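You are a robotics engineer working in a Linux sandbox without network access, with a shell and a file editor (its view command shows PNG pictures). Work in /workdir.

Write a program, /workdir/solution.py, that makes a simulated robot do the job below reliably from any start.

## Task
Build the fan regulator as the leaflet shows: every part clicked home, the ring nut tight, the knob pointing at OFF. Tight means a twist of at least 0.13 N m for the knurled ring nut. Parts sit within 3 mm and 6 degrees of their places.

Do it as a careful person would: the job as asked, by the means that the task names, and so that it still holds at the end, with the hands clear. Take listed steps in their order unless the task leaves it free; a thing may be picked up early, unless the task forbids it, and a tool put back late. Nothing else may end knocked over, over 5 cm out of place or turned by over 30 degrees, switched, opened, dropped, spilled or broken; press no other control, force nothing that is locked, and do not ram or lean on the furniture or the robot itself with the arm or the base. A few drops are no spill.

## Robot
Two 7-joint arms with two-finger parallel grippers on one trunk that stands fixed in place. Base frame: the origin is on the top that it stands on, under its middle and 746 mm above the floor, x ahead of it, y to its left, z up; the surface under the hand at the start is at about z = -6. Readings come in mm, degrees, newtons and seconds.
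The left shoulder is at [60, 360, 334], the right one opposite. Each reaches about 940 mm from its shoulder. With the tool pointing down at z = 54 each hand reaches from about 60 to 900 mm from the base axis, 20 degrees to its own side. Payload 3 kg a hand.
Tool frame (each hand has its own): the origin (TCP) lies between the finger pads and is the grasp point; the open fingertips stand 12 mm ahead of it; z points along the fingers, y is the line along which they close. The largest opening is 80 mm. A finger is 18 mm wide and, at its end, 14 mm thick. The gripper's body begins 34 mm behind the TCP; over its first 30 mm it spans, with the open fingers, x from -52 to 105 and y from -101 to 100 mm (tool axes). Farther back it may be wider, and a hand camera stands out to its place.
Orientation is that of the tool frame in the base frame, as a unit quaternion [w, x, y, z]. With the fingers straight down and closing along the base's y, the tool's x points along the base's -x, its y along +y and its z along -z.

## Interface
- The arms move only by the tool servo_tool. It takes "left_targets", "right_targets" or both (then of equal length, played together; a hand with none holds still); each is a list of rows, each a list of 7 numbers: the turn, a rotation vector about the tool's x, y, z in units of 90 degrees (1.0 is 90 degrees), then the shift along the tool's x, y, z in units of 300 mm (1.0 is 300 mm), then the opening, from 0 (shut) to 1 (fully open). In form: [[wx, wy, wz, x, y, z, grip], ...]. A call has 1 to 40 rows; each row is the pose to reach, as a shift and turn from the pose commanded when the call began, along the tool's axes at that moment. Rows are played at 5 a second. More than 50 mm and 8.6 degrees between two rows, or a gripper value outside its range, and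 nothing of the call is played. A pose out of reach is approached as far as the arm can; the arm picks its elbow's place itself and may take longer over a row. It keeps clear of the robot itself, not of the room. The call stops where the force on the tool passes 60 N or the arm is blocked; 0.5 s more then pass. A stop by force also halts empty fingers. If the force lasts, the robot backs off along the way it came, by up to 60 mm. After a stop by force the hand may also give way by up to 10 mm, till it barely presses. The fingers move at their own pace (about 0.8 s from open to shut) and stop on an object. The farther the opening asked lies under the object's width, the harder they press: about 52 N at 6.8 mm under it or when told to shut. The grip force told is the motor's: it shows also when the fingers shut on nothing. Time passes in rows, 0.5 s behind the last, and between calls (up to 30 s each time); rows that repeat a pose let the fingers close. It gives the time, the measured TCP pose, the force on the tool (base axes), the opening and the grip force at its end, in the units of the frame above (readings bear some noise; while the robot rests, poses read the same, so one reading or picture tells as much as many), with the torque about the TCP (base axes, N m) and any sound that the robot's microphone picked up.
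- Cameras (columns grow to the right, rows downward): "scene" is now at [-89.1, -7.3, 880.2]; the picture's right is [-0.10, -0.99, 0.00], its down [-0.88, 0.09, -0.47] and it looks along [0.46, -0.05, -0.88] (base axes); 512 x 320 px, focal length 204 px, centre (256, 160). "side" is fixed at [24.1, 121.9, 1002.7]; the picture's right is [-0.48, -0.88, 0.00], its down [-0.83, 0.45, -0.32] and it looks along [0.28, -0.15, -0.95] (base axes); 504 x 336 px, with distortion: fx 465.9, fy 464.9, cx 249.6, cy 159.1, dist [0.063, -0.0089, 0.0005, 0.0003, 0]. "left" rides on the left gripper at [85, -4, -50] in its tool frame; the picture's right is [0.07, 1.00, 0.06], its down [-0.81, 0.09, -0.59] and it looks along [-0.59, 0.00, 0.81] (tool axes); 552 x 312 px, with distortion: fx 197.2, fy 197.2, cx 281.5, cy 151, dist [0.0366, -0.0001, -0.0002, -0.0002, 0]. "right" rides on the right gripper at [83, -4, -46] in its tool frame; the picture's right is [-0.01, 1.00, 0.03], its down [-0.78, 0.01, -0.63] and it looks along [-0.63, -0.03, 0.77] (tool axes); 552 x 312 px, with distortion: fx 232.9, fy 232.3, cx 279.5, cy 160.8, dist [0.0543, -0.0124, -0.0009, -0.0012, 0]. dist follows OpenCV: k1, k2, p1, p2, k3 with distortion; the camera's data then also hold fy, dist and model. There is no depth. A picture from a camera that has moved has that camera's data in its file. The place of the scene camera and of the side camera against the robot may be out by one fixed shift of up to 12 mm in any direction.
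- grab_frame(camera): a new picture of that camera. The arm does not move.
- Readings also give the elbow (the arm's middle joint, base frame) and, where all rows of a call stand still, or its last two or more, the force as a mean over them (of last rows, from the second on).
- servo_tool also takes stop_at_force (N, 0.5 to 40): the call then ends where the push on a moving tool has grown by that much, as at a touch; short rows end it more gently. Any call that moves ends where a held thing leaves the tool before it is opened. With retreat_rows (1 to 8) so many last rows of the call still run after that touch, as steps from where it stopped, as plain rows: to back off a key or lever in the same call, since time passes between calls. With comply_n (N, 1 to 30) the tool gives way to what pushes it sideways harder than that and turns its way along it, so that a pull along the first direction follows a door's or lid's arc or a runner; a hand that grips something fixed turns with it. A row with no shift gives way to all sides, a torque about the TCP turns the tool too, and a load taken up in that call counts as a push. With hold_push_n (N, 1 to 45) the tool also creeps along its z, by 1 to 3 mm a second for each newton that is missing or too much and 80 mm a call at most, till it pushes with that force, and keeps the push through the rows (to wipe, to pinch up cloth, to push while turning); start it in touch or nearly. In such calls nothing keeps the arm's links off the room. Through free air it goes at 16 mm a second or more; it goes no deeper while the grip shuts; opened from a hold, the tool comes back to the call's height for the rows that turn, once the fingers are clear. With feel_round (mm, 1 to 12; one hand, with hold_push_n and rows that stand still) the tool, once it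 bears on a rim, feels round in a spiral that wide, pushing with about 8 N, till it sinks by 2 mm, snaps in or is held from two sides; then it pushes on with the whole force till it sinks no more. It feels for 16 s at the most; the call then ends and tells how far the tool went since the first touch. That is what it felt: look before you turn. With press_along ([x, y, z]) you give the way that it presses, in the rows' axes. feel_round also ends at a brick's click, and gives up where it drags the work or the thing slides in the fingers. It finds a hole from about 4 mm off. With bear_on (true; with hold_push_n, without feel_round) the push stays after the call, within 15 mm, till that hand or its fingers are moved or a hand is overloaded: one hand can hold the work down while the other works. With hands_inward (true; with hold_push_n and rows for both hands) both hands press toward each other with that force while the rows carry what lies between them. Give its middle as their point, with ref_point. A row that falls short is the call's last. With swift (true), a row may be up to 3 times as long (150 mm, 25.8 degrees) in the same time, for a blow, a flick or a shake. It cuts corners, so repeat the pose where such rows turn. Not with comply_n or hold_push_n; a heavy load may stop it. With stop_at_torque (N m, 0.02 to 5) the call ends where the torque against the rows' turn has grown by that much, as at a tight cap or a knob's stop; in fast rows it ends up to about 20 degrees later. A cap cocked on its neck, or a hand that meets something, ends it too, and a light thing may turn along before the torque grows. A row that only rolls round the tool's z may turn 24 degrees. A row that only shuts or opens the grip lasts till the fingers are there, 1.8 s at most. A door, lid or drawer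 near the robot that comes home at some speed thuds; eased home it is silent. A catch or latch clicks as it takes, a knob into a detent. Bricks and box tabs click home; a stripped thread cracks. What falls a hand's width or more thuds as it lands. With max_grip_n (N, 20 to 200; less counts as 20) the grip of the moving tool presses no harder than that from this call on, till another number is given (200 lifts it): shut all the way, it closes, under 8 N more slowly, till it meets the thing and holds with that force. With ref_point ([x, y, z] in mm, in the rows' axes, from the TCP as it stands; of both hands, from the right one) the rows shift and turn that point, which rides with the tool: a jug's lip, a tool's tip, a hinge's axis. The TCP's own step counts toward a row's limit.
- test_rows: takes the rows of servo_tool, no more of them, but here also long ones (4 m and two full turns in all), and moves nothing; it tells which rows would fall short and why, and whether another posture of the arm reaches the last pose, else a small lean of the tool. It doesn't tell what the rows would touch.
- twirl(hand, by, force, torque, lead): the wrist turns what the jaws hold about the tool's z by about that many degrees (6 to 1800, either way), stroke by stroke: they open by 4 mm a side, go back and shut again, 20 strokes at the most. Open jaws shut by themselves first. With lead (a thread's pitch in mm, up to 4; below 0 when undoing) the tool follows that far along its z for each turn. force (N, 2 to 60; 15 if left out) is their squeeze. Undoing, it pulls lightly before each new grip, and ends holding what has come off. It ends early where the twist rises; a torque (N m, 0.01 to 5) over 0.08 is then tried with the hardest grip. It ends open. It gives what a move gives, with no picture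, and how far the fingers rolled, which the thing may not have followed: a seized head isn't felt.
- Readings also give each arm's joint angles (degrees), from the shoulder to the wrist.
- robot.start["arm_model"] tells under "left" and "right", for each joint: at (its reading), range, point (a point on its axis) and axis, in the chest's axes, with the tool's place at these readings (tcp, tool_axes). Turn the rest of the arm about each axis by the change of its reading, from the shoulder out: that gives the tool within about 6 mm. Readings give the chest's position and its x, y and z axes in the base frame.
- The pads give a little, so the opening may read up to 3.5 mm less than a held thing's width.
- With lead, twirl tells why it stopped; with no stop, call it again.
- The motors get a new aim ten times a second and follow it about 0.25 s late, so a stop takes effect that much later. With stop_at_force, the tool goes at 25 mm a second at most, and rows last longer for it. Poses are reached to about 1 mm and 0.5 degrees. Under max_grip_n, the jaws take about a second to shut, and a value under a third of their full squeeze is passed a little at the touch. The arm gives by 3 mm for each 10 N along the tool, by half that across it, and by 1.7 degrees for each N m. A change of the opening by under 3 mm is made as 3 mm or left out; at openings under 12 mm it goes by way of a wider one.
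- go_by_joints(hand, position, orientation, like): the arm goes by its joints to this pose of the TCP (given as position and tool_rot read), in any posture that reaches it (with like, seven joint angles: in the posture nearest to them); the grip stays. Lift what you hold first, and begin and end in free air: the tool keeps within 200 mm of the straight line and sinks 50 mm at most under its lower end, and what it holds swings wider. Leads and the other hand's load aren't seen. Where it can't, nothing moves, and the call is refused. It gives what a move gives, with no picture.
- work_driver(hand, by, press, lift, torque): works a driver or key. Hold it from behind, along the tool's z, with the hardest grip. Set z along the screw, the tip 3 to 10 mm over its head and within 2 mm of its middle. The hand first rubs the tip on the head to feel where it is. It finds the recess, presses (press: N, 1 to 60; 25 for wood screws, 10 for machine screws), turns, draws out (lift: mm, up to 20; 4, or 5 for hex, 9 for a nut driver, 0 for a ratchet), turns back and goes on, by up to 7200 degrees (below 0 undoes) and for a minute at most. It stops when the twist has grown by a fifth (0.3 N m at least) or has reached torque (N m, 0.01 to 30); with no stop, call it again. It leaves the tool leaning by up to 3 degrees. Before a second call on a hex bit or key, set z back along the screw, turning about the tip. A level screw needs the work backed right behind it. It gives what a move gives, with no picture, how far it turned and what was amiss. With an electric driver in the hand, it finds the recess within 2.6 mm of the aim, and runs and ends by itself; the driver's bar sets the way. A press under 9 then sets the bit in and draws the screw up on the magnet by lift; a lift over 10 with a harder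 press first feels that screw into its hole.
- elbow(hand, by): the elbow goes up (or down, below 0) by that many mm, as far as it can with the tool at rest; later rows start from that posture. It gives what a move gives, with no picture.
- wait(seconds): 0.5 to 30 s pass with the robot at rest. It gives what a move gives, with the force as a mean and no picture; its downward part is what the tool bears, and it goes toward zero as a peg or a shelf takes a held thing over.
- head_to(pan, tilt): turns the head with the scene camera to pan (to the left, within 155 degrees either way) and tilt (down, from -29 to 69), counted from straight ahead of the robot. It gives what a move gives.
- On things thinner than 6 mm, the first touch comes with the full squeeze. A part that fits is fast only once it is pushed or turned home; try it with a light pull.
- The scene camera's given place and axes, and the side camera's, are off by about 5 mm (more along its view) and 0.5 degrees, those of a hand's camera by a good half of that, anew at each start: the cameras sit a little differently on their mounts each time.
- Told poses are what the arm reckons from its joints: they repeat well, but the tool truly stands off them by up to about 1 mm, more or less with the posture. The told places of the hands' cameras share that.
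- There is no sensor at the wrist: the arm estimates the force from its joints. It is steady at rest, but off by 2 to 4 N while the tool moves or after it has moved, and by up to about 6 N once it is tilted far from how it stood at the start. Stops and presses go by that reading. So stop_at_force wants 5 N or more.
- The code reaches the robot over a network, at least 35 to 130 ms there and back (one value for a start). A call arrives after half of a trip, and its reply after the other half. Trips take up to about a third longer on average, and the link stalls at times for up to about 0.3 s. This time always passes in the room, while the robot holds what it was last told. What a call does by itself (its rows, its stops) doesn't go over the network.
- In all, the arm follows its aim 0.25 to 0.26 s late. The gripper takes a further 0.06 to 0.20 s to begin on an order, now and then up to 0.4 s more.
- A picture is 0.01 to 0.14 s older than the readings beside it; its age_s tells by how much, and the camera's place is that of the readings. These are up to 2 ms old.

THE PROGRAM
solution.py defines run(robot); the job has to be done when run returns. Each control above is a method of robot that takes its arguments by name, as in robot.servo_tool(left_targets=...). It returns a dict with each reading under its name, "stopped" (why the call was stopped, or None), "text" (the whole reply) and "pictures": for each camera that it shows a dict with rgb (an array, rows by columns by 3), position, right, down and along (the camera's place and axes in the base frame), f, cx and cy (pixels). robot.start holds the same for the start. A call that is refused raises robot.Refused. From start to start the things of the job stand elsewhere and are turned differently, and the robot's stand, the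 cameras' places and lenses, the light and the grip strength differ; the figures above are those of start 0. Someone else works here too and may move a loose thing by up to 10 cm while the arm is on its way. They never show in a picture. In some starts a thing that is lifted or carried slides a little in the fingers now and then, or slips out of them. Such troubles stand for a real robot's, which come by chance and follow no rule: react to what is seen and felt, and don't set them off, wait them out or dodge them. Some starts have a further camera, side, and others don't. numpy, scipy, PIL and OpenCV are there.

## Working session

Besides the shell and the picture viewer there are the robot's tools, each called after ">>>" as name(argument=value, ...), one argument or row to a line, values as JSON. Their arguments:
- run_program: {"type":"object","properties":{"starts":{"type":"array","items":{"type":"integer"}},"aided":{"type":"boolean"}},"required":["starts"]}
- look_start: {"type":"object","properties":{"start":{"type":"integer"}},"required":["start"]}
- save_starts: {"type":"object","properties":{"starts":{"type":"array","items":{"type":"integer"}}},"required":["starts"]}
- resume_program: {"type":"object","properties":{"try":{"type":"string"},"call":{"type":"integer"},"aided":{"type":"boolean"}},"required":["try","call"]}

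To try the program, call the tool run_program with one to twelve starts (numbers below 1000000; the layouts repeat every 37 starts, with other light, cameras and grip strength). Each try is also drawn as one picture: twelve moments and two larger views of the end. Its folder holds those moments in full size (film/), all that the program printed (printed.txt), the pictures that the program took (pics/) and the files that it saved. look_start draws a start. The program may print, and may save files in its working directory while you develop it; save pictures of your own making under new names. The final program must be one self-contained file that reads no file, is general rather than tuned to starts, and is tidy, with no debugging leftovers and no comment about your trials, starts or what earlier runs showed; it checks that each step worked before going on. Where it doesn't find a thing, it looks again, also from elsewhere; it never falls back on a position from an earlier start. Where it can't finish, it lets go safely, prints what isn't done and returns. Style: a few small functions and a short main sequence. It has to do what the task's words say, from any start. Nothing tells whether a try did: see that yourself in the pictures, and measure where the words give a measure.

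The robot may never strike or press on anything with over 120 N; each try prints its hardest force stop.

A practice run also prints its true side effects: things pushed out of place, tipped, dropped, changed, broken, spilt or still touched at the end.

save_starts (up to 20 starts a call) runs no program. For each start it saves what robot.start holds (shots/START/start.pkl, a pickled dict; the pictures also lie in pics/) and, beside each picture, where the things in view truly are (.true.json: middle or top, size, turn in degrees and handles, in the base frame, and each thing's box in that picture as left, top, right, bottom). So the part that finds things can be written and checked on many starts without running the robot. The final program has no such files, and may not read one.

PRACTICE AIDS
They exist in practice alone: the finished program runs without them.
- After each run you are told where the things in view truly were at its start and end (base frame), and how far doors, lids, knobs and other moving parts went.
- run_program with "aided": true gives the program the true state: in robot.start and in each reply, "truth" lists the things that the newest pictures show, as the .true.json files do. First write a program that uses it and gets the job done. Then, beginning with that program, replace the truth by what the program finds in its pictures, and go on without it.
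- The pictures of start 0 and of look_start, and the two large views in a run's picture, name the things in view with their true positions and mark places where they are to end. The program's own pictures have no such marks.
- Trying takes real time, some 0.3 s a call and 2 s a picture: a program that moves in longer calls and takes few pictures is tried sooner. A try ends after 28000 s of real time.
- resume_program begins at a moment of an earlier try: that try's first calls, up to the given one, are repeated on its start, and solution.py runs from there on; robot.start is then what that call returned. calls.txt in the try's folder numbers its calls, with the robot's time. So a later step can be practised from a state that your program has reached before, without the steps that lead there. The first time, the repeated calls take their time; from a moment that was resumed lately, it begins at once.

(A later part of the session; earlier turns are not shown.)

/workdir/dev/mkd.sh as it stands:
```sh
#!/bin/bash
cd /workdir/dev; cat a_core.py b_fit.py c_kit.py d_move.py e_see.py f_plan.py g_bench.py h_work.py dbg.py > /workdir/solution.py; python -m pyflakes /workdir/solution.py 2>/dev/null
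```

```bash
cd /workdir/dev && cat e_see.py f_plan.py
```

```text
# ---------------------------------------------------------------- finding things by colour

def tones(view):
    """Per pixel: red against green, yellow against blue, and lightness, all as logarithms."""
    logs = np.log(cv2.GaussianBlur(view.rgb, (0, 0), 0.8) + 10)
    return logs @ np.array([[1, -1, 0], [0.5, 0.5, -1], [1 / 3] * 3], np.float32).T


def has_colour(tone, colour):
    hue, spread, palest, deepest, darkest, lightest = colour
    depth = np.hypot(tone[..., 0], tone[..., 1])
    return ((abs(wrap(bearing(tone.T).T - hue)) <= spread) & (depth >= palest) & (depth < deepest)
            & (tone[..., 2] > darkest) & (tone[..., 2] < lightest))


def strangeness(tone, usual):
    """How many standard deviations each pixel is from most of the usual ones."""
    middle, spread = np.median(usual, 0), np.diag([0.03, 0.05, 0.3]) ** 2
    for _ in range(3):
        off = usual - middle
        off = off[np.sum(off @ inv(spread) * off, 1) < 9]
        spread = off.T @ off / (len(off) + 1) + np.diag([0.012, 0.018, 0.15]) ** 2
    return norm((tone - middle) @ np.linalg.cholesky(inv(spread)).astype(np.float32), axis=-1)


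class Sight:
    """A view, with how much each pixel stands out from the mat or the table behind it."""

    def __init__(self, view, nest, clutter):
        self.view, self.tone, self.maps = view, tones(view), {}
        size, eye = view.rgb.shape[1::-1], view.camera[:3, 3]
        pixels = np.stack(np.meshgrid(*[np.arange(1, n, 3) for n in size]), -1)
        top, ground = (view.on_plane(pixels, nest.outer(depth * Z)[2]) for depth in (-0.2, -12))

        def region(flags):
            return cv2.resize(flags.reshape(pixels.shape[:2]).astype(np.uint8), size)

        mat, slab = nest.like(MAT).distance(top) < 0, nest.like(MAT).hides(eye, ground, 0)
        busy = np.any([thing.hides(eye, ground, 3) for thing in clutter], 0)
        hand = np.any([finger.hides(eye, ground) for finger in fingers(view.tool, view.width)], 0)
        self.seen, self.standout = 1 - region(hand), 1 - 0.3 * region(busy).astype(np.float32)
        level = np.median(self.tone[::4, ::4, 2])
        for surface in (mat, slab & ~mat, ~slab):
            area = region(surface & ~busy & ~hand)
            usual = self.tone[area > 0]
            if len(usual) > 300:
                near = cv2.dilate(area, np.ones((7, 7))) > 0
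                odd = strangeness(self.tone[near], usual[::len(usual) // 3000 + 1])
                self.standout[near] = np.clip((odd - 2.5) / 2, 0, self.standout[near])
        self.standout = cv2.dilate(cv2.erode(self.standout, np.ones((5, 5))), np.ones((3, 3)))
        self.tone[..., 2] -= level

    def evidence(self, colour, points):
        """From 1 where the picture shows a thing of this colour at a point to -1 where not; 0 out of sight."""
        if colour not in self.maps:
            votes = (2 * has_colour(self.tone, colour) * self.standout - 1) * self.seen
            self.maps[colour] = np.pad(votes[1:-1, 1:-1], 1).astype(np.float32)
        return sample(self.maps[colour], self.view.project(points))


CELL = 3.0
GROUND = np.stack(np.meshgrid(np.arange(30, 620, CELL), np.arange(-600, 680, CELL), [0]), -1)[:, :, 0]


def find_mat(views):
    """The mat, as the bluest rectangle of its size in the views, and how well its edges fit."""
    total, count = 0, 0.1
    for view in views:
        seen = in_sight(view, GROUND.reshape(-1, 3)).reshape(GROUND.shape[:2])
        total, count = total + seen * sample(0.3 - tones(view)[..., :2].sum(-1), view.project(GROUND)), count + seen
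    options = []
    for yaw in range(-120, -59, 2):
        corners = apply(turn(yaw * Z), 0.96 * MAT.corners[0][:4])[:, :2] / CELL + 125
        rectangle = cv2.fillConvexPoly(np.zeros((251, 251)), np.round(corners).astype(np.int32), 1)
        score = cv2.filter2D(cv2.blur(total / count, (11, 11)), -1, rectangle, borderType=cv2.BORDER_CONSTANT)
        options.append((score.max(), shift(GROUND.reshape(-1, 3)[score.argmax()]) @ turn(yaw * Z)))
    return fit(Thing(MAT, best(options), 0.96), views, [20, 20, 20, 0, 0, 3, 0.05], (16, 8, 4, 4, 3))


def find_leaflet(views, nest):
    """The leaflet, as the white sheet that leans behind the mat, and how well its edges fit."""
    sights, foot = [Sight(view, nest, [nest]) for view in views], np.mgrid[-210:211:4, 8:40:4, :1].T.reshape(-1, 3)
    guesses = [Thing(LEAFLET, nest.frame(x, 162, -7) @ turn(LEAFLET_LEAN * X)) for x in range(-160, 161, 4)]
    guess = best((sum(sight.evidence(WHITE, guess.outer(foot)).sum() for sight in sights), guess) for guess in guesses)
    return fit(guess, views, [10, 10, 0, 0, 0, 4], (12, 6, 3, 2))


def likely_places(part, sights, nest):
    """Scores and places of the patches that have the part's colour and size."""
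    places = GROUND + (nest.position[2] + part.size.min() - 4) * Z
    votes = np.array([sight.evidence(part.colours[0], places) for sight in sights])
    shown = np.maximum(votes, 0).sum(0) / (np.sum(votes != 0, 0) + 0.3)
    radius = np.sqrt(np.prod(np.sort(part.size)[1:]) / np.pi) / CELL
    score = cv2.GaussianBlur(shown, (0, 0), 0.6 * radius) - cv2.GaussianBlur(shown, (0, 0), 1.5 * radius)
    peaks = (score == cv2.dilate(score, np.ones((9, 9)))) & (score > 0.12)
    return zip(score[peaks], places[peaks])


CUBE = np.vstack([np.roll([[side, a, b] for a in np.linspace(-5, 5, 6) / 6 for b in np.linspace(-5, 5, 6) / 6], k, 1)
                  for side in (1, -1) for k in range(3)])


def patches(part):
    """For each coloured solid of the part: its colour, points over its surface, and their areas as vectors."""
    for colour, corners, (normals, offsets) in zip(part.colours, part.shape.corners, part.shape.hulls):
        middle, half = corners.mean(0), np.ptp(corners, axis=0) / 2
        planes = normals / (offsets - normals @ middle)[:, None]
        depths = CUBE * half @ planes.T
        reach = 1 / depths.max(1, keepdims=True)
        yield colour, middle + CUBE * half * reach, planes[depths.argmax(1)] * reach ** 3 * half.prod() / 9


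def covered(part, sights, bench, turns, places):
    """Rests the part at these turns and places; tells the areas of its colour that it then covers, less all others."""
    def outer(points):
        return places[:, None] + (points - part.middle) * bench.nest.scale @ turns.transpose(0, 2, 1)

    rim = outer(np.vstack([*part.shape.corners, part.shape.edges[::len(part.shape.edges) // (50 if part.small else 150), :3]]))
    places[:, 2] += (bench.floor(rim) - rim[..., 2]).max(1)
    total = 0
    for (colour, points, areas), sight in itertools.product(patches(part), sights):
        facing = np.maximum((unit(sight.view.camera[:3, 3] - places)[:, None] @ turns)[:, 0] @ areas.T, 0)
        total += np.sum(facing * sight.evidence(colour, outer(points)), 1)
    return total


def likely_poses(part, sights, bench, place, flat, random):
    """Different poses near the place that match the part's colour best, lying flat or leaning anyhow."""
    tips = [0, 90 * X, 90 * Y][:(2 if part.round else 3) if part.small else 1]
    turns = np.array([(turn(yaw * Z) @ turn(tip + (not flat) * random.normal(0, 25 if part.small else 5, 3)))[:3, :3]
                      for tip in tips for yaw in range(0, 360, 40)])
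    seeds, places = np.arange(len(turns)), np.tile(place, (len(turns), 1))
    for stride in 0.75 ** np.arange(10):
        steps = stride * random.normal(size=(len(seeds), 9, 6)) * (np.arange(9) > 0)[:, None]
        spins = Rotation.from_rotvec(steps[..., 3:].reshape(-1, 3) * [not flat, not flat, 1] * 0.3).as_matrix()
        turns = spins @ np.repeat(turns, 9, 0)
        places = (places[:, None] + steps[..., :3] * (3 + part.size.max() / 8)).reshape(-1, 3)
        scores = covered(part, sights, bench, turns, places)
        winners = 9 * seeds + scores.reshape(-1, 9).argmax(1)
        turns, places, scores = turns[winners], places[winners], scores[winners]
    things = []
    for seed in np.argsort(-scores):
        pose = shift(places[seed])
        pose[:3, :3] = turns[seed]
        thing = Thing(part.shape, pose @ shift(-part.middle * bench.nest.scale), bench.nest.scale)
        if scores[seed] > 0.75 * scores.max() and all(other.distance(thing.corners()).max() > 2 for other in things):
            thing.score = scores[seed]  # DEBUG
            things.append(thing)
    return things[:4]


MARK = np.array(list(itertools.product([1], np.linspace(-1, 1, 9), np.linspace(-1, 1, 15))))


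def the_right_way_round(part, thing, views, others):
    """The part turned so that its marks lie where the pictures show them, or else where none can see them."""
    if not len(part.marks):
        return thing
    poses, score = thing.pose @ np.diag([thing.scale] * 3 + [1]) @ part.turns, 0
    for mark, view in itertools.product(part.marks, views):
        points = (MARK @ mark) @ poses[:, :3, :3].transpose(0, 2, 1) + poses[:, None, :3, 3]
        middles, normals = points.mean(1), unit(poses[:, :3, :3] @ np.cross(*mark[1:]))
        facing = np.sum(unit(view.camera[:3, 3] - middles) * normals, 1) * in_sight(view, middles, others)
        colours = sample(view.rgb, view.project(points)) + 10
        plain = np.median(colours, 1, keepdims=True)
        contrast = np.average(norm(colours - plain, axis=2) / norm(plain, axis=2), 1, np.exp(-4 * MARK[:, 1] ** 2))
        score += np.clip(facing - 0.2, 0, 0.4) * (contrast - 0.1)
    the_right_way_round.debug = score  # DEBUG
    pose = poses[score.argmax()]
    pose[:3, :3] /= thing.scale
    return thing.at(pose)


def levelled(part, thing):
    """The part lying flat on its nearest face, and how far it had to tip for that."""
    axes = thing.pose[:3, 2 if part.round else 0:3].T
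    tip, middle = swing(best((axis[2], axis) for axis in [*axes, *-axes]), Z), thing.outer(part.middle)
    return thing.at(shift(middle) @ turn(tip) @ shift(-middle) @ thing.pose), norm(tip)


def refined(part, thing, views, others):
    """The part fitted to its edges from a near guess, and how well it fits; lying flat counts for a little."""
    for reaches in ((4, 3, 2), (2, 2)):
        thing, quality = fit(the_right_way_round(part, thing, views, others), views, [3, 3, 1, 8, 8, 10], reaches, others)
    flat, tip = levelled(part, thing)
    flat, flat_quality = fit(flat, views, [2, 2, 1, 0, 0, 5], (3, 2, 1.5), others) if tip < 12 else (None, -1)
    return (flat, flat_quality) if flat_quality > quality - 0.06 else (thing, quality - 0.06)


def measure(part, sights, bench, place, rounds=4):
    """The part as it lies near the place, and how well it fits there."""
    sights = [sight for sight in sights if in_sight(sight.view, np.array([place]))[0]]
    views, random, options = [sight.view for sight in sights], np.random.default_rng(0), [(None, 0)]
    for count in range(rounds * bool(sights)):
        options += [refined(part, guess, views, bench.screens(part))
                    for guess in likely_poses(part, sights, bench, place, count == 0, random)]
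        if max(quality for _, quality in options) > 0.75 - 0.1 * count:
            break
    measure.debug = options  # DEBUG
    return max(options, key=lambda option: option[1])


def agreement(part, thing, sights, others=()):
    """From 1 where the pictures show the part's colour all over it to -1 where they show none of it."""
    _, points, _ = next(patches(part))
    points = thing.outer(0.8 * points + 0.2 * part.middle)
    votes = np.array([sight.evidence(part.colours[0], points) * in_sight(sight.view, points, others) for sight in sights])
    return votes.sum() / max(np.count_nonzero(votes), len(points) / 2)


def plausibility(part, place, bench):
    """One for a place on or beside the mat; less far from it, over another thing, or where a close look failed."""
    beyond = bench.nest.like(MAT).distance(place) - 75
    over = any(thing.hides(place + 99 * Z, np.array([place - 99 * Z]))[0] for thing in bench.screens(part)[1:])
    doubts = sum(doubted is part and norm(place - there) < 20 for doubted, there in bench.doubts)
    return np.exp(-max(beyond, 0) / 50) * 0.3 ** over * 0.5 ** doubts


def search(part, sights, bench):
    """The likeliest of the things that look like the part in the pictures, or None."""
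    places = [(score * plausibility(part, place, bench), place) for score, place in likely_places(part, sights, bench.nest)]
    options = [(0.02, None)]
    for _, place in sorted(places, key=lambda pair: -pair[0])[:4]:
        thing, quality = measure(part, sights, bench, place, rounds=2)
        if thing:
            options.append((quality * agreement(part, thing, sights, bench.screens(part))
                            * plausibility(part, thing.outer(part.middle), bench), thing))
    search.debug = options  # DEBUG
    return best(options)


# ---------------------------------------------------------------- planning grasps

TILT_RANGE = (-25, 50)
PAD = np.array(list(itertools.product(np.arange(-8.5, 9), [0], np.arange(-5.5, 12))))
PAD_SHIFTS = np.array(sorted(itertools.product(np.arange(-16, 16.1, 0.4), [0], np.arange(-30, 4, 0.4)), key=norm))

# Held is the part's pose in the shut hand, tilt that of the hand as it sets the part down.
Grasp = collections.namedtuple("Grasp", "cost pose opening held width tilt final")
Move = collections.namedtuple("Move", "arm grasp target")


def closing_lines(part, thing):
    """The roughly level lines along which the jaws can close on the part."""
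    x, y, z = thing.pose[:3, :3].T
    lines = [x, y, z]
    if part.round:
        level = unit(np.cross(z, Z)) if abs(z[2]) < 0.97 else x
        lines = [apply(turn(angle * z), level) for angle in range(0, 180, 15)] + [z]
    return [sign * line for line in lines for sign in (1, -1) if abs(line[2]) < 0.6]


def turnings(part, thing, hand):
    """The faces that this hand can bring uppermost, each with the tilt at which it then sets the part down."""
    closing, axis = hand[:3, 1], thing.pose[:3, 2]
    first = axis if abs(closing @ axis) < 0.5 else unit(Z - closing[2] * closing) if part.round else thing.pose[:3, 0]
    for quarter in range(4):
        face = apply(turn(90 * quarter * closing), first)
        wanted = bearing([-face @ hand[:3, 2], face @ hand[:3, 0]])
        if abs(wanted - np.clip(wanted, *TILT_RANGE)) < 16 and (face @ axis > axis[2] + 0.1 or face[2] > 0.7):
            yield face, np.clip(wanted, *TILT_RANGE)


def grasp_on(part, thing, hand, aim, margins):
    """The hand's pose with the pads as near the aim as the fingertips' margins allow, and the area that they hold."""
    corners = thing.outer(part.shape.corners[0])
    places, allowed = aim + (PAD_SHIFTS - 3 * Z) @ hand[:3, :3].T, True
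    for up, margin in margins:
        allowed &= places @ up - abs(up @ hand[:3, :3]) @ [9, 0, 12] >= (corners @ up).min() + margin
    pose = placed(hand, places[allowed.argmax()])
    pad = apply(pose, PAD + (np.ptp(corners @ hand[:3, 1]) / 2 - 0.7) * Y)
    return pose, np.sum(thing.distance(pad) < 0) * allowed.any()


def square_grasps(part, thing, offsets=(0,)):
    """Ways to hold the part squarely; those that stand it up cost less, and those that can seat it least."""
    corners, (_, lengthwise, axis) = thing.outer(part.shape.corners[0]), thing.pose[:3, :3].T
    for closing, tilt in itertools.product(closing_lines(part, thing), (0, 15, -15, 32, *TILT_RANGE)):
        level = hand_pose([0, 0, 0], bearing(closing) - 90)
        hand = turn(swing(level[:3, 1], closing)) @ level @ turn(tilt * Y)
        length, width, height = np.ptp(corners @ np.c_[level[:3, 0], closing, Z], axis=0)
        ready = (axis[2] > 0.99 and abs(tilt) < (40 if part in (BOARD, DIAL) else 6)
                 and (abs(closing @ lengthwise) > 0.99 or part.round or part is DIAL))
        for (face, end_tilt), final, rise, offset in itertools.product(
                turnings(part, thing, hand), {False, ready}, {0, 3, 6, max(height - 7, 0)}, offsets):
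            margins = [(Z, min(0.8, part.free) + rise), (-(hand @ turn(-end_tilt * Y))[:3, 2], part.free if final else 0.8)]
            pose, area = grasp_on(part, thing, hand, thing.outer(part.middle) + offset * length * level[:3, 0], margins)
            if area >= 22 and width < 72:
                cost = abs(tilt) / 60 + 20 / area + rise / 10 + 3 * abs(offset) + abs(closing[2]) - 4 * (face @ axis + final)
                yield Grasp(cost, pose, min(width + 16, 80), inv(pose) @ thing.pose, width, end_tilt, final)


def easy_grasps(part, thing):
    for grasp in square_grasps(part, thing):
        yield from (grasp, grasp._replace(cost=grasp.cost + 0.3, opening=grasp.width + 8))


def awkward_grasps(part, thing):
    """Ways to get the part out of a corner: the jaws come off its middle or askew, and square it as they shut."""
    corners, middle = thing.outer(part.shape.corners[0]), thing.outer(part.middle)
    yaws = [0] if part.round and abs(thing.pose[2, 2]) > 0.97 else (0, 15, -15, 30, -30, 45)
    rolls = (0, 10, -10, 18, -18) if np.ptp(corners[:, 2]) > 20 else [0]
    for grasp in square_grasps(part, thing, (0, 0.13, -0.13, 0.26, -0.26)):
        carried_level = abs(angle_between(grasp.pose[:3, 2], -Z) - abs(grasp.tilt)) < 8 and not grasp.final
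        for yaw, roll in itertools.product(yaws, rolls) if carried_level else [(0, 0)]:
            pose = shift(middle) @ turn(yaw * Z) @ turn(roll * grasp.pose[:3, 0]) @ shift(-middle) @ grasp.pose
            span = np.ptp(corners @ pose[:3, 1])
            for aside, room in [(0, 14), (0, 7)] + [(side * aside, 7) for aside in (12, 25) for side in (1, -1)]:
                if span + room + 2 * abs(aside) <= 81:
                    yield grasp._replace(cost=grasp.cost + abs(yaw) / 60 + abs(roll) / 20 + abs(aside) / 25 + 4 / room,
                                         pose=pose @ shift(aside * Y), opening=min(span + room + 2 * abs(aside), 80))


def effort(arm, pose, opening, obstacles):
    """The arm's strain in lowering the hand to the pose; infinite where the hand doesn't fit there."""
    points = hand_points(arm, pose, opening)
    points[(points - pose[:3, 3]) @ pose[:3, 2] > 0, 2] += 2.3  # The fingertips may come near the ground.
    if not is_clear(points, obstacles, 2.5):
        return np.inf
    return max(arm.strain(pose), arm.strain(shift(60 * Z) @ pose))


def stages(bench, part, arm):
    """Free places on the mat, the roomiest and handiest first."""
    radius = norm(part.shape.high - part.shape.low) / 2
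    spots = bench.nest.outer(np.mgrid[-280:281:20, radius - 120:100 - radius:15, :1].T.reshape(-1, 3))
    room = np.min([thing.distance(spots + 5 * Z) for thing in bench.standing()], 0) - radius
    score = np.minimum(room, 50) - norm(spots[:, :2] - [330, 60 * arm.sign], axis=1) / 10
    for _ in range(6):
        spot = spots[score.argmax()]
        score[norm(spots - spot, axis=1) < 50] = -np.inf
        yield spot


def set_downs(bench, part, grasp, arm):
    """Efforts and poses in which this grasp can set the part down so that the hand can take it further."""
    others = bench.obstacles(without=part)
    for spot, yaw in itertools.product(stages(bench, part, arm), range(0, 360, 30)):
        there = bench.loose[part].at(hand_pose(spot, yaw, grasp.tilt) @ grasp.held)
        there = there.at(shift(spot - [*there.outer(part.middle)[:2], there.corners()[:, 2].min()]) @ there.pose)
        strain, (x, _, z) = effort(arm, there.pose @ inv(grasp.held), grasp.width + 20, others), there.pose[:3, :3].T
        if strain < 0.6 and is_clear(there.outer(part.shape.edges[:, :3]), bench.standing(part), 6) and any(
                all(effort(arm, hand_pose(spot + off, bearing(way), tilt), part.size[1] + 16, others) < 0.6
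                    for off in ring(outline(16, 16), 16))
                for way, tilt in ([(x, 0), (-x, 0)] if abs(z[2]) > 0.7 else zip((-z, z), TILT_RANGE))):
            yield strain, there.pose


def seats(bench, part, grasp, arm):
    """Efforts and poses in which this grasp can seat the part. The nut goes on with the wrist straight."""
    seat = bench.seated(part).pose
    if part is NUT:
        seat = seat @ turn((bearing(seat[:3, 3] - arm.shoulder) - bearing(-(seat @ inv(grasp.held))[:3, 0])) * Z)
    for spin in spins(2 if part.small and not part.round else 1):
        others = bench.obstacles(without=part)[:-len(bench.built())]
        yield effort(arm, seat @ spin @ inv(grasp.held), grasp.width + 8, others), seat @ spin


def moves(bench, part, grasps, count=5):
    """The best of the grasps' ways to bring the part a step nearer to its seat."""
    options, served, obstacles = [], set(), bench.obstacles()
    for grasp, arm in itertools.product(sorted(grasps(part, bench.loose[part]), key=lambda g: g.cost), bench.arms):
        kind = arm, grasp.pose[:3, :3].tobytes(), grasp.tilt, grasp.final
        if options and grasp.cost > (options[-1][0] if len(options) == count else options[0][0] + 1):
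            break
        cost = np.inf if kind in served else grasp.cost + effort(arm, grasp.pose, grasp.opening, obstacles)
        if cost < np.inf:
            cost += 0.5 * (arm is not bench.active) + 2 * sum(are_near(grasp.pose, pose, 15, 12) for pose in bench.mishaps)
            served.add(kind)
            targets = itertools.islice((seats if grasp.final else set_downs)(bench, part, grasp, arm), 2)
            options += [(cost + strain, Move(arm, grasp, target)) for strain, target in targets if strain < np.inf]
            options = sorted(options, key=lambda option: option[0])[:count]
    moves.debug = options  # DEBUG
    return [move for _, move in options]
```

```bash
cd /workdir/dev && cat g_bench.py h_work.py dbg.py
```

```text
# ---------------------------------------------------------------- the bench

class Bench:
    """What is known of the things on the table. One arm works at a time, by its own measure of the nest."""

    def __init__(self, robot):
        self.arms = [Arm(robot, "right"), Arm(robot, "left")]
        self.active, self.leaflet, self.stand = self.arms[0], None, Thing(STAND, np.eye(4))
        self.nests, self.loose, self.fitted = {}, {}, []
        self.survey_offsets = itertools.cycle(np.array([(0, 0, 0), (25, 60, 25), (10, -60, 50)]))
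        self.mishaps = []  # Hand poses that didn't work out.
        self.doubts = []  # Parts and places where a close look didn't find them.

    @property
    def nest(self):
        return self.nests[self.active]

    def seated(self, part):
        return Thing(part.shape, self.nest.frame(part.seat), self.nest.scale)

    def built(self):
        return [self.nest] + [self.seated(part) for part in self.fitted]

    def lying(self, without=None):
        return [thing for part, thing in self.loose.items() if part is not without]

    def screens(self, part=None):
        """The things that may hide a part."""
        return [self.nest.like(MAT), *self.built(), *self.lying(part)]

    def standing(self, without=None):
        """Everything that stands on the table or the mat."""
        return [self.nest.like(RESTS), self.stand, self.leaflet.like(LEAFLET_ROOM), *self.lying(without), *self.built()]

    def obstacles(self, without=None):
        return [self.nest.like(TABLE), self.nest.like(MAT), *self.standing(without)]

    def floor(self, points):
        """The height of the table, the mat or what is built on it, under each point."""
        heights = height_map(self.nest, tuple(self.fitted))
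        cells = np.clip(np.round(self.nest.inner(points)[..., :2] + 600).astype(int), 0, 1199)
        return self.nest.position[2] + self.nest.scale * heights[cells[..., 1], cells[..., 0]]

    def ceiling(self, point):
        """The height above which the hand and its load pass over everything near the point."""
        near = self.built() if norm(self.nest.inner(point)[:2]) < 65 else []
        return max(thing.corners()[:, 2].max() for thing in [self.nest.like(HEADROOM), *near]) + 11

    def above(self, arm, pose):
        return shift((self.ceiling(pose[:3, 3]) - swept_points(arm, pose)[:, 2].min()) * Z) @ pose

    def airspace(self):
        return [self.nest.like(HEADROOM), *self.obstacles()] if self.leaflet else []

    def use(self, arm):
        if arm is not self.active:
            park(self.active, self.airspace())
        self.active = arm

    def go(self, arm, pose, onward=()):
        self.use(arm)
        return travel(arm, pose, self.airspace(), onward)

    def sights(self, views):
        return [Sight(view, self.nests[view.arm], [self.leaflet, self.stand, *self.built()]) for view in views]


@functools.lru_cache(maxsize=1)
def height_map(nest, fitted):
    """Heights over the nest's frame, a cell to the millimetre."""
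    solids = [MAT.corners[0] * [0.997, 0.992, 1], *RESTS.corners, *NEST.corners, *map(nest.inner, STAND.corners[:2])]
    solids += [part.shape.corners[0] + part.seat for part in fitted]
    heights = np.full((1200, 1200), -12.0)
    for corners in sorted(solids, key=lambda corners: corners[-1, 2]):
        cv2.fillConvexPoly(heights, np.round(corners[:len(corners) // 2, :2] + 600).astype(np.int32), corners[-1, 2])
    return heights


def survey(bench):
    """Pictures of the whole table from both hands; each survey takes them from other places."""
    views, offset = [], next(bench.survey_offsets)
    for arm in sorted(bench.arms, key=lambda arm: arm is not bench.active):
        arm.opening = 80
        for x, y, tilt in [(225, 370, 31), (390, 370, 20), (390, 120, 20), (225, 120, 31)]:
            if bench.go(arm, hand_pose(offset + [x, 40 + y * arm.sign, 290], 0, tilt) @ shift(-arm.mount[:3, 3])):
                views.append(arm.look())
    return views


def calibrate(bench, arm, views):
    """Measures the nest, the kit's scale and how the arm's camera truly sits on its hand."""
    bench.use(arm)
    nest, views = bench.nest, [view for view in views if view.arm is arm]
    for side in (1, -1):
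        for yaw in (60, -90):
            heading = bearing(nest.position - arm.shoulder) + side * arm.sign * yaw
            if bench.go(arm, hand_pose(nest.position, heading, 35) @ shift(-88 * Z)):
                views.append(arm.look())
        views += look_around(bench, [arm], nest.outer(12 * Z), 4)
        arm.mount = arm.told_mount
        found, quality = fit(nest, views, [5, 5, 5, 0, 0, 2, 0.03, 5, 3, 5, 0.4, 0.4, 0.4], (16, 8, 5, 3, 2, 1.5, 1.5))
        log("calibrated", arm.side, len(views), "q%.2f" % quality, found.position, round(found.scale, 3), arm.mount[:3, 3] - arm.told_mount[:3, 3], TRUTH and brief(TRUTH.get("regulator base")))  # DEBUG
        if quality > 0.42:
            bench.nests[arm] = found
            return
    raise Failed("the regulator's base was not found")


def find_bench(bench):
    """Finds the mat, the leaflet and the nest; gives the pictures of the table."""
    for _ in range(3):
        views = survey(bench)
        mat, mat_quality = find_mat(views)
        leaflet, leaflet_quality = find_leaflet(views, mat.like(NEST))
        log("mat q%.2f" % mat_quality, mat.position, "leaflet q%.2f" % leaflet_quality, leaflet.outer([0, 193, 0]), TRUTH and brief(TRUTH.get("fan regulator leaflet")))  # DEBUG
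        if min(mat_quality, leaflet_quality) > 0.2:
            bench.nests, bench.leaflet = dict.fromkeys(bench.arms, mat.like(NEST)), leaflet
            for arm in sorted(bench.arms, key=lambda arm: arm is not bench.active):
                calibrate(bench, arm, views)
            bench.leaflet, _ = find_leaflet(views, bench.nest)
            return views
    raise Failed("the kit's mat and leaflet were not found")


def take_stock(bench, views):
    """Notes roughly where each loose part lies, the large ones first so that they aren't taken for small ones."""
    sights, bench.loose = bench.sights(views), {}
    for part in sorted(set(PARTS) - set(bench.fitted), key=lambda part: -part.size.prod()):
        thing = search(part, sights, bench)
        if thing:
            bench.loose[part] = thing
        log(" stock", part.name, [round(float(o[0]), 2) for o in search.debug[1:]], versus(part, thing))  # DEBUG


# ---------------------------------------------------------------- picking up and setting down

def locate(bench, part):
    """Measures the part from close by."""
    place = bench.loose[part].outer(part.middle)
    sights = bench.sights(look_around(bench, bench.arms, place))
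    thing, quality = measure(part, sights, bench, place)
    log(" locate", [s.view.arm.side[0] + str(s.view.index) for s in sights], "q%.2f a%.2f" % (quality, agreement(part, thing, sights, bench.screens(part)) if thing else 0), versus(part, thing))  # DEBUG
    doubts = sum(doubted is part for doubted, _ in bench.doubts)
    if quality < max(0.36 - 0.04 * doubts, 0.2) or agreement(part, thing, sights, bench.screens(part)) < -0.2:
        bench.doubts.append((part, place))
        del bench.loose[part]
        raise Failed(f"the {part.name} is not where it seemed to be")
    if part is NUT and thing.pose[2, 2] < 0:
        thing = thing.at(thing.frame(2 * part.middle) @ FLIPS[1])
    rim = thing.outer(part.shape.edges[:, :3])
    gap = (rim[:, 2] - bench.floor(rim)).min()
    bench.loose[part] = thing.at(shift(-gap * Z) @ thing.pose) if abs(gap) < 2.5 else thing


def plan(bench, part):
    return moves(bench, part, easy_grasps) or moves(bench, part, awkward_grasps)


def lower(arm, pose, tolerance):
    """Moves straight to the pose and stops at a touch, which may come early by the tolerance."""
    if not arm.move(pose, 8, stop_at_force=8) and arm.is_at(pose, 4, 4):
        arm.settle(pose)
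    if not arm.is_at(pose, tolerance, 4):
        log("   lower stopped", arm.position - pose[:3, 3], arm.force, arm.reply["stopped"])  # DEBUG
        raise Failed("the hand met something on its way down")


def rise(bench, arm):
    arm.move(raised(arm.pose, bench.above(arm, arm.pose)[2, 3]), 15)


def check_grip(arm, grasp):
    if not -4.5 < arm.width - grasp.width < (2 if grasp.final else 12):
        raise Failed(f"the hand holds {arm.width:.0f} mm instead of {grasp.width:.0f} mm")


def pick_up(bench, part):
    """Takes the part in the best way that the arms can follow, and gives that move."""
    for move in plan(bench, part):
        arm, grasp = move.arm, move.grasp
        arm.opening = grasp.opening
        bench.mishaps.append(grasp.pose)
        if bench.go(arm, bench.above(arm, grasp.pose), [grasp.pose]):
            lower(arm, grasp.pose, 3)
            arm.set_opening(0)
            held = inv(arm.pose) @ grasp.pose @ grasp.held
            arm.load = bench.loose[part].at(placed(grasp.held, [held[0, 3], grasp.held[1, 3], held[2, 3]]))
            log(" picked", arm.side, "tilt %.0f->%.0f cost %.1f" % (angle_between(arm.pose[:3, 2], -Z), grasp.tilt, grasp.cost), "FINAL" * int(grasp.final), "w %.1f/%.1f" % (arm.width, grasp.width), arm.force, "t%d" % arm.reply["t"])  # DEBUG
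            return move
    raise Failed(f"no way to take the {part.name} was found")


def let_go(bench, arm):
    arm.set_opening(arm.width + 9)
    arm.load = None
    rise(bench, arm)


def put_down(bench, part, arm, pose):
    """Sets the held part down with the hand at this pose, or as near it as the part lets it come."""
    rise(bench, arm)
    if not bench.go(arm, bench.above(arm, pose), [pose]):
        raise Failed(f"the {part.name} can't be carried there")
    lower(arm, pose, 14)
    bench.loose[part] = arm.load.at(arm.pose @ arm.load.pose)
    log("  put down", arm.position - pose[:3, 3], arm.force, arm.width)  # DEBUG
    let_go(bench, arm)


def recover(bench, part, move):
    """Empties the hand after a mishap: the part goes back where it lay, or else down where it is."""
    arm = bench.active
    try:
        if arm.load and arm.width > 3:
            put_down(bench, part, arm, move.grasp.pose)
    except Failed:
        arm.move(shift((bench.floor(arm.position) - arm.position[2]) * Z) @ arm.pose, 8, stop_at_force=8)
        let_go(bench, arm)
    arm.load = None
    rise(bench, arm)


# ---------------------------------------------------------------- seating

def follow_load(arm, part, view):
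    """Measures how the part lies in the fingers, where it may have slid."""
    in_hand = copy.copy(view)
    in_hand.tool, spin = np.eye(4), 4 if part is KNOB else 0.3
    firm = fit(arm.load, [in_hand], [0.5, 0.1, 0.5, 0.3, 1, spin], (3, 2, 1.5, 1.5))
    loose = fit(arm.load, [in_hand], [2, 0.1, 4, 0.3, 5, spin], (12, 6, 3, 2, 1.5, 1.5))
    load, quality = loose if loose[1] > firm[1] + 0.1 else firm
    log("  load", view.index, "q%.2f/%.2f" % (firm[1], loose[1]), load.outer(part.middle) - arm.load.outer(part.middle), rotvec_of(load.pose @ inv(arm.load.pose)), versus(part, load.at(view.tool @ load.pose)))  # DEBUG
    if quality < 0.25:
        raise Failed(f"the {part.name} has slipped")
    arm.load = load


def follow_nest(bench, view):
    """Corrects the nest's place by the part that the next one goes onto."""
    hosts = [part for part in (BOARD, COVER) if part in bench.fitted]
    host = bench.seated(hosts[-1]) if hosts else bench.nest
    others = [thing for thing in bench.built() if thing.corners()[:, 2].max() > host.corners()[:, 2].max() + 1]
    if view.arm.load:
        others.append(view.arm.load.at(view.tool @ view.arm.load.pose))
    found, quality = fit(host, [view], [1, 1, 0, 0, 0, 0.5], (4, 3, 2, 1.5, 1.5), others)
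    log("  host q%.2f" % quality, found.position - host.position, rotvec_of(found.pose @ inv(host.pose))[2:])  # DEBUG
    if quality > 0.45:
        bench.nests = {arm: nest.at(found.pose @ inv(host.pose) @ nest.pose) for arm, nest in bench.nests.items()}


def offer(bench, part, move, seat):
    """Brings the part over its seat (a pose in the nest's frame) and lowers it; gives its height at the touch."""
    def hand(height):
        return shift(height * Z) @ bench.nest.pose @ seat @ inv(arm.load.pose)

    arm = move.arm
    rise(bench, arm)
    if not bench.go(arm, bench.above(arm, hand(0)), [hand(0)]):
        raise Failed(f"the {part.name} can't be carried to its seat")
    for height in (part.lead + 6, part.lead):
        check_grip(arm, move.grasp)
        view = arm.look()
        follow_load(arm, part, view)
        follow_nest(bench, view)
        lower(arm, hand(height), 3)
    arm.move(hand(-8), 2.5, stop_at_force=6)
    log("  touch", (inv(seat) @ inv(bench.nest.pose) @ arm.pose @ arm.load.pose)[:3, 3], arm.force, arm.heard, arm.look().index, versus(part, bench.seated(part)))  # DEBUG
    if arm.position[2] - hand(0)[2, 3] > 3 and part is not NUT and not arm.clicked:
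        arm.play([arm.pose] * 5, hold_push_n=10, feel_round=2.5)
        log("  FEEL", (inv(seat) @ inv(bench.nest.pose) @ arm.pose @ arm.load.pose)[:3, 3], arm.force, arm.heard, arm.reply["stopped"], arm.look().index, versus(part, bench.seated(part)))  # DEBUG
    check_grip(arm, move.grasp)
    return arm.position[2] - hand(0)[2, 3]


def press(arm, force):
    """Pushes down till the part clicks or the force is reached, then eases off."""
    trace = []  # DEBUG
    for _ in range(14):
        if arm.clicked or arm.force[2] > force or arm.move(shift(-2.5 * Z) @ arm.pose, 1.5):
            break
        trace.append("%.1f/%.0f" % (arm.position[2], arm.force[2]))  # DEBUG
    for _ in range(4):
        if arm.force[2] > 7:
            arm.move(shift(0.3 * (arm.force[2] - 3) * Z) @ arm.pose, 2)
    log("  press", *trace, arm.heard or "NO CLICK")  # DEBUG


def press_with_fingertips(bench, part, arm):
    """Presses on the part's top, the fingers astride the switch's shaft where that stands through it."""
    top = placed(hand_pose([0, 0, 0], bearing(-arm.pose[:3, 0])), bench.seated(part).outer(2 * part.middle))
    arm.opening = 15 if part.size[0] > 20 and part is not KNOB else 0
    if bench.go(arm, bench.above(arm, top)):
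        arm.move(top, 4, stop_at_force=6)
        press(arm, 46)
        rise(bench, arm)


def screw_on(arm):
    for _ in range(8):
        reply = arm.note(arm.robot.twirl(hand=arm.side, by=1080, force=30, torque=0.2, lead=1.5))
        log("  twirl", reply.get("fingers rolled"), reply["stopped"], arm.position[2], arm.force, arm.heard, arm.look().index, brief(tru(NUT)))  # DEBUG
        if "torque asked for" in (reply["stopped"] or ""):
            return
    raise Failed("the ring nut did not come tight")


def is_seated(bench, part, thing, mm):
    return norm(thing.outer(part.middle) - bench.seated(part).outer(part.middle)) < mm and thing.pose[2, 2] > 0.997


def fasten(bench, part, arm):
    """Makes fast the part that sits in its seat, and takes the hand away."""
    if part is NUT:
        screw_on(arm)
    elif arm.load:
        press(arm, 20 if part is DIAL else 46)
    let_go(bench, arm)
    if part not in (NUT, DIAL) and not arm.clicked:
        press_with_fingertips(bench, part, arm)


def mount(bench, part, move):
    arm, seat = move.arm, inv(bench.nest.pose) @ move.target
    arm.heard = ""
    if not any(offer(bench, part, move, seat) < (14 if part is NUT else 3) for _ in range(2)):
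        raise Failed(f"the {part.name} does not go into its seat")
    fasten(bench, part, arm)
    bench.loose[part] = bench.seated(part)
    arm.set_opening(80)
    view = arm.look()
    found, quality = fit(bench.seated(part).at(bench.nest.pose @ seat), [view], [0.5, 0.5, 3, 1, 1, 3], (4, 3, 2, 1.5), bench.built())
    log("  SEATED" , part.name, view.index, "q%.2f" % quality, found.position - bench.seated(part).position, rotvec_of(found.pose @ inv(bench.nest.pose)), arm.heard or "NO CLICK", versus(part, bench.seated(part)))  # DEBUG
    del bench.loose[part]
    bench.fitted.append(part)


# ---------------------------------------------------------------- the job

def advance(bench, part):
    """Finds the part and takes it one step nearer to its seat."""
    move = None
    try:
        if part not in bench.loose:
            take_stock(bench, survey(bench))
        if part in bench.loose:
            for rough in moves(bench, part, easy_grasps, 1):
                bench.use(rough.arm)
            locate(bench, part)
            move = pick_up(bench, part)
            check_grip(move.arm, move.grasp)
            if move.grasp.final:
                mount(bench, part, move)
            else:
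                put_down(bench, part, move.arm, move.target @ inv(move.arm.load.pose))
            bench.mishaps.pop()
    except Failed as failure:
        print(f"Trying again: {failure}.")
        log(" FAILED", failure, "t%d" % bench.active.reply["t"], "call", bench.active.robot.n)  # DEBUG
        recover(bench, part, move)


def build(bench):
    for arm in bench.arms:
        arm.move(raised(arm.pose, 350))
        park(arm, [])
    take_stock(bench, find_bench(bench))
    for part in PARTS:
        TAG[0] = part.name; log(part.name, "t%d" % bench.active.reply["t"], "call", bench.active.robot.n)  # DEBUG
        for _ in range(STEPS):
            if part not in bench.fitted:
                advance(bench, part)
        if part not in bench.fitted and KEEP_GOING: log("GAVE UP", part.name); continue  # DEBUG
        if part not in bench.fitted:
            raise Failed(f"the {part.name} could not be fitted")


def run(robot):
    bench = Bench(robot)
    try:
        build(bench)
    except (Failed, robot.Refused) as failure:
        print(f"Stopped: {failure}. Not fitted:", ", ".join(part.name for part in PARTS if part not in bench.fitted))
    park(bench.active, bench.airspace())


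import pickle,time,traceback,os
np.set_printoptions(suppress=True,linewidth=200,precision=2)
LOG=[]; TAG=['']; TRUTH={}
_logf=open('log.txt','w')
def log(*a): print(*a,file=_logf,flush=True)
def _look(arm):
    r=arm.robot.grab_frame(camera=arm.side); p=dict(r['pictures'][arm.side])
    arm.heard+=str(r.get('heard') or '')
    v=View(p,camera_pose(p)@inv(arm.told_mount),arm); v.index=len(LOG); v.truth=r.get('truth')
    TRUTH.update({t['name']:t for t in v.truth or []})
    LOG.append(dict(tag=TAG[0],side=arm.side,pic=p,tool=v.tool,width=arm.width,told=arm.told_mount,mount=arm.mount,truth=r.get('truth'),q=arm.joints,t=arm.reply['t']))
    return v
Arm.look=_look
def dump(): pickle.dump(LOG,open('shots.pkl','wb'))
TNAME={'cover':'regulator cover','ring nut':'knurled ring nut','knob':'regulator knob'}
def tru(part): return TRUTH.get(TNAME.get(part.name,part.name))
def brief(t): return t and [t[k] for k in ('centre','yaw','tilt','foot_top_z')]
def versus(part,thing):
    t=tru(part)
    if not thing: return 'none'
    c=thing.outer(part.shape.high[2]/2*Z); tilt=angle_between(thing.pose[:3,2],Z)
    if not t: return '@%s tilt %.0f'%(c.round(1),tilt)
    return 'err %s tilt %.0f/%d'%((c-t['centre']).round(1),tilt,t['tilt'])+(' yaw %.0f'%wrap(bearing(thing.pose[:3,0])-t['yaw']) if tilt<10 else '')
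class Spy:
    def __init__(s,robot): s._r=robot; s.start=robot.start; s.Refused=robot.Refused; s.n=0; s.f=open('spy.txt','w')
    def __getattr__(s,name):
        def call(**kw):
            s.n+=1; r=getattr(s._r,name)(**kw)
            side=kw.get('hand') or ('left' if 'left_targets' in kw else 'right')
            if name not in ('grab_frame','test_rows'):
                extra={k:v for k,v in r.items() if not k.startswith(('left','right','chest','head')) and k not in ('text','pictures','truth','t','stopped')}
                print(s.n,'t%.0f'%r['t'],name,side[0],{k:(len(v) if 'targets' in k else v) for k,v in kw.items() if k!='hand'},*[r[side+k] for k in ('_position','_contact_force','_moment','_width','_grip_force')],np.round(r[side+'_joint angles']).astype(int).tolist(),r['stopped'] or '',extra or '',file=s.f,flush=True)
            return r
        return call
STEPS=8; KEEP_GOING=True
run2=globals().get('run')
def run(robot):
    TRUTH.update({t['name']:t for t in robot.start.get('truth') or []}); t0=time.time()
    try: run2(Spy(robot))
    except Exception: log(traceback.format_exc()); print('EXC')
    finally: dump(); log('real %.0f cpu %.0f pics %d'%(time.time()-t0,time.process_time(),len(LOG)))
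```

```bash
cd /workdir/dev && sed -i 's/^STEPS=8; KEEP_GOING=True/KEEP_GOING=True/' dbg.py && python - <<'E'
s=open('h_work.py').read()
s=s.replace('''# ---------------------------------------------------------------- the job
''','''# ---------------------------------------------------------------- the job

STEPS = 8  # How often a part may be taken up, to stand it up, to seat it or after a mishap.

''')
open('h_work.py','w').write(s)
E
./mkd.sh; cat lg.sh; cat v2.py util.py
```

```text
#!/bin/bash
cat /workdir/runs/$1*/log.txt | grep -v -E "^True|options" | sed 's/\.0\([],]\)/\1/g; s/  */ /g; s/; the commanded pose[a-z ]*//; s/\[ /[/g' | cut -c1-${2:-260}
from util import *
import sys
S=load(sys.argv[1]); tags=sys.argv[2].split(',')
ims=[gam(s['pic']['rgb'],0.75) for i,s in enumerate(S) if s['tag'] in tags or str(i) in tags]
print([i for i,s in enumerate(S) if s['tag'] in tags or str(i) in tags])
mont(ims,int(sys.argv[3]),flip=True,scale=float(sys.argv[4]))
import pickle,glob,types,numpy as np,cv2
np.set_printoptions(suppress=True,linewidth=200,precision=2)
from mont import mont,load
class A:
    def __init__(s,**k): s.__dict__.update(k)
def views_of(S,View,told=True):
    arms={}
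    out=[]
    for s in S:
        a=arms.setdefault(s['side'],A(side=s['side'],mount=s['told'],told_mount=s['told'],width=80))
        if not told: a.mount=s['mount']
        a.width=s['width']; v=View(s['pic'],s['tool'],a); v.tag=s['tag']; v.truth=s.get('truth'); out.append(v)
    return out,arms
def rect(v,T,w,h,res):
    xs,ys=np.meshgrid(np.arange(-w/2,w/2,res),np.arange(h/2,-h/2,-res))
    P=np.stack([xs,ys,0*xs],-1)@T[:3,:3].T+T[:3,3]
    uv=v.project(P).astype(np.float32)
    return np.clip(cv2.remap(v.rgb,uv[...,0],uv[...,1],cv2.INTER_CUBIC),0,255).astype(np.uint8)
def grid(im,w,h,res,step=10):
    im=im.copy()
    for x in np.arange(-(w//2//step)*step,w/2,step):
        for y in np.arange(-(h//2//step)*step,h/2,step):
            cv2.drawMarker(im,(int(round((x+w/2)/res)),int(round((h/2-y)/res))),(255,0,255) if x or y else (255,255,0),cv2.MARKER_CROSS,5)
    return im
def gam(x,g=0.6): return (255*(np.clip(x,0,255)/255.)**g).astype(np.uint8)
def overlay(M,v,thing,half=60,scale=4,others=(),g=0.7,hh=None):
    hh=hh or half
    e,o=thing.shape.seen_edges(thing.inner(v.camera[:3,3])); P=thing.outer(e[:,:3]); ok=M.in_sight(v,P,others)
    c=v.project(thing.outer((thing.shape.low+thing.shape.high)/2)); c=np.round(c)-[half,hh]
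    A=np.array([[scale,0,-c[0]*scale],[0,scale,-c[1]*scale]],float)
    im=gam(cv2.warpAffine(v.rgb,A,(int(2*half*scale),int(2*hh*scale)),flags=cv2.INTER_CUBIC),g)
    for p in (v.project(P[ok])-c)*scale: cv2.circle(im,(int(round(p[0])),int(round(p[1]))),1 if scale>3 else 0,(255,0,255),-1)
    return im[::-1,::-1].copy()
def module(*files):
    m=types.ModuleType('m'); src=''.join(open('/workdir/dev/'+f).read() for f in files); open('/tmp/mod.py','w').write(src); exec(compile(src,'/tmp/mod.py','exec'),m.__dict__); return m
```

>>> run_program(
  starts=[0,1],
  aided=true,
)

```text
start 0: the program ran to its end; ended at 1684 s after 1059 calls; force stops 0; side effects: none; picture: runs/019_start0/film.png
truly, at the start (base frame, mm): dial plate middle [422.0, -267.0, 18.0], turned -12.0 degrees; circuit board middle [364.0, 197.0, 18.0], turned -101.0 degrees; rotary switch middle [226.0, 281.0, 17.0], turned -117.0 degrees; large capacitor middle [297.0, 293.0, 10.0], turned -107.0 degrees; medium capacitor middle [318.0, -99.0, 9.0], turned -39.0 degrees; small capacitor middle [489.0, -72.0, -3.0], turned -150.0 degrees; ceramic resistor middle [287.0, -17.0, 9.0], turned -24.0 degrees; terminal block middle [467.0, -367.0, -2.0], turned -140.0 degrees; regulator cover middle [380.0, -181.0, 21.0], turned 16.0 degrees; knurled ring nut middle [241.0, -378.0, -3.0], turned 78.0 degrees; regulator knob middle [268.0, -56.0, 13.0], turned -100.0 degrees; fan regulator leaflet middle [595.0, 94.0, 126.0], turned -84.0 degrees; yellow link lead middle [349.0, -523.0, -5.0]; regulator base middle [352.0, -7.0, 14.0], turned -84.0 degrees; yellow link plug middle [267.0, -540.0, -2.0], turned 116.0 degrees; yellow link plug middle [287.0, -557.0, -2.0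], turned 96.0 degrees
truly, at the end (base frame, mm): dial plate middle [349.0, -14.0, 43.0], turned -85.0 degrees; circuit board middle [350.0, -14.0, 19.0], turned -85.0 degrees; rotary switch middle [350.0, -14.0, 41.0], turned 95.0 degrees; large capacitor middle [347.0, 11.0, 27.0], turned 96.0 degrees; medium capacitor middle [346.0, 28.0, 26.0], turned 95.0 degrees; small capacitor middle [352.0, -36.0, 25.0], turned -85.0 degrees; ceramic resistor middle [353.0, -47.0, 25.0], turned -84.0 degrees; terminal block middle [354.0, -60.0, 25.0], turned 96.0 degrees; regulator cover middle [350.0, -14.0, 28.0], turned -85.0 degrees; knurled ring nut middle [350.0, -14.0, 48.0], turned -169.0 degrees; regulator knob middle [350.0, -14.0, 62.0], turned -85.0 degrees
Trying again: the cover does not go into its seat.
Trying again: no way to take the ring nut was found.
Trying again: no way to take the ring nut was found.
Trying again: no way to take the ring nut was found.

start 1: the program ran to its end; ended at 1386 s after 808 calls; force stops 0; side effects: none; picture: runs/019_start1/film.png
truly, at the start (base frame, mm): dial plate middle [440.0, -347.0, 22.0], turned -172.0 degrees; circuit board middle [367.0, 117.0, 23.0], turned -84.0 degrees; rotary switch middle [184.0, 208.0, 21.0], turned -165.0 degrees; large capacitor middle [230.0, 46.0, 15.0], turned -132.0 degrees; medium capacitor middle [364.0, 19.0, 14.0], turned -154.0 degrees; small capacitor middle [406.0, -34.0, 13.0], turned 18.0 degrees; ceramic resistor middle [243.0, -81.0, 13.0], turned -38.0 degrees; terminal block middle [246.0, -211.0, 14.0], turned -170.0 degrees; regulator cover middle [471.0, -205.0, 25.0], turned 74.0 degrees; knurled ring nut middle [301.0,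 -372.0, 12.0], turned 68.0 degrees; regulator knob middle [302.0, -244.0, 17.0], turned -66.0 degrees; fan regulator leaflet middle [612.0, -84.0, 130.0], turned -84.0 degrees; regulator base middle [358.0, -90.0, 18.0], turned -83.0 degrees; regulator kit board middle [348.0, -91.0, 9.0], turned -83.0 degrees
truly, at the end (base frame, mm): dial plate middle [360.0, -90.0, 48.0], turned -82.0 degrees; circuit board middle [359.0, -90.0, 23.0], turned -83.0 degrees; rotary switch middle [359.0, -90.0, 46.0], turned 97.0 degrees; large capacitor middle [358.0, -64.0, 32.0], turned -139.0 degrees; medium capacitor middle [353.0, -41.0, 31.0], turned -169.0 degrees; small capacitor middle [363.0, -112.0, 30.0], turned 45.0 degrees; ceramic resistor middle [364.0, -125.0, 30.0], turned -83.0 degrees; terminal block middle [365.0, -137.0, 30.0], turned 97.0 degrees; regulator cover middle [359.0, -90.0, 33.0], turned -83.0 degrees; knurled ring nut middle [359.0, -90.0, 54.0], turned -55.0 degrees; regulator knob middle [359.0, -90.0, 67.0], turned -84.0 degrees
```

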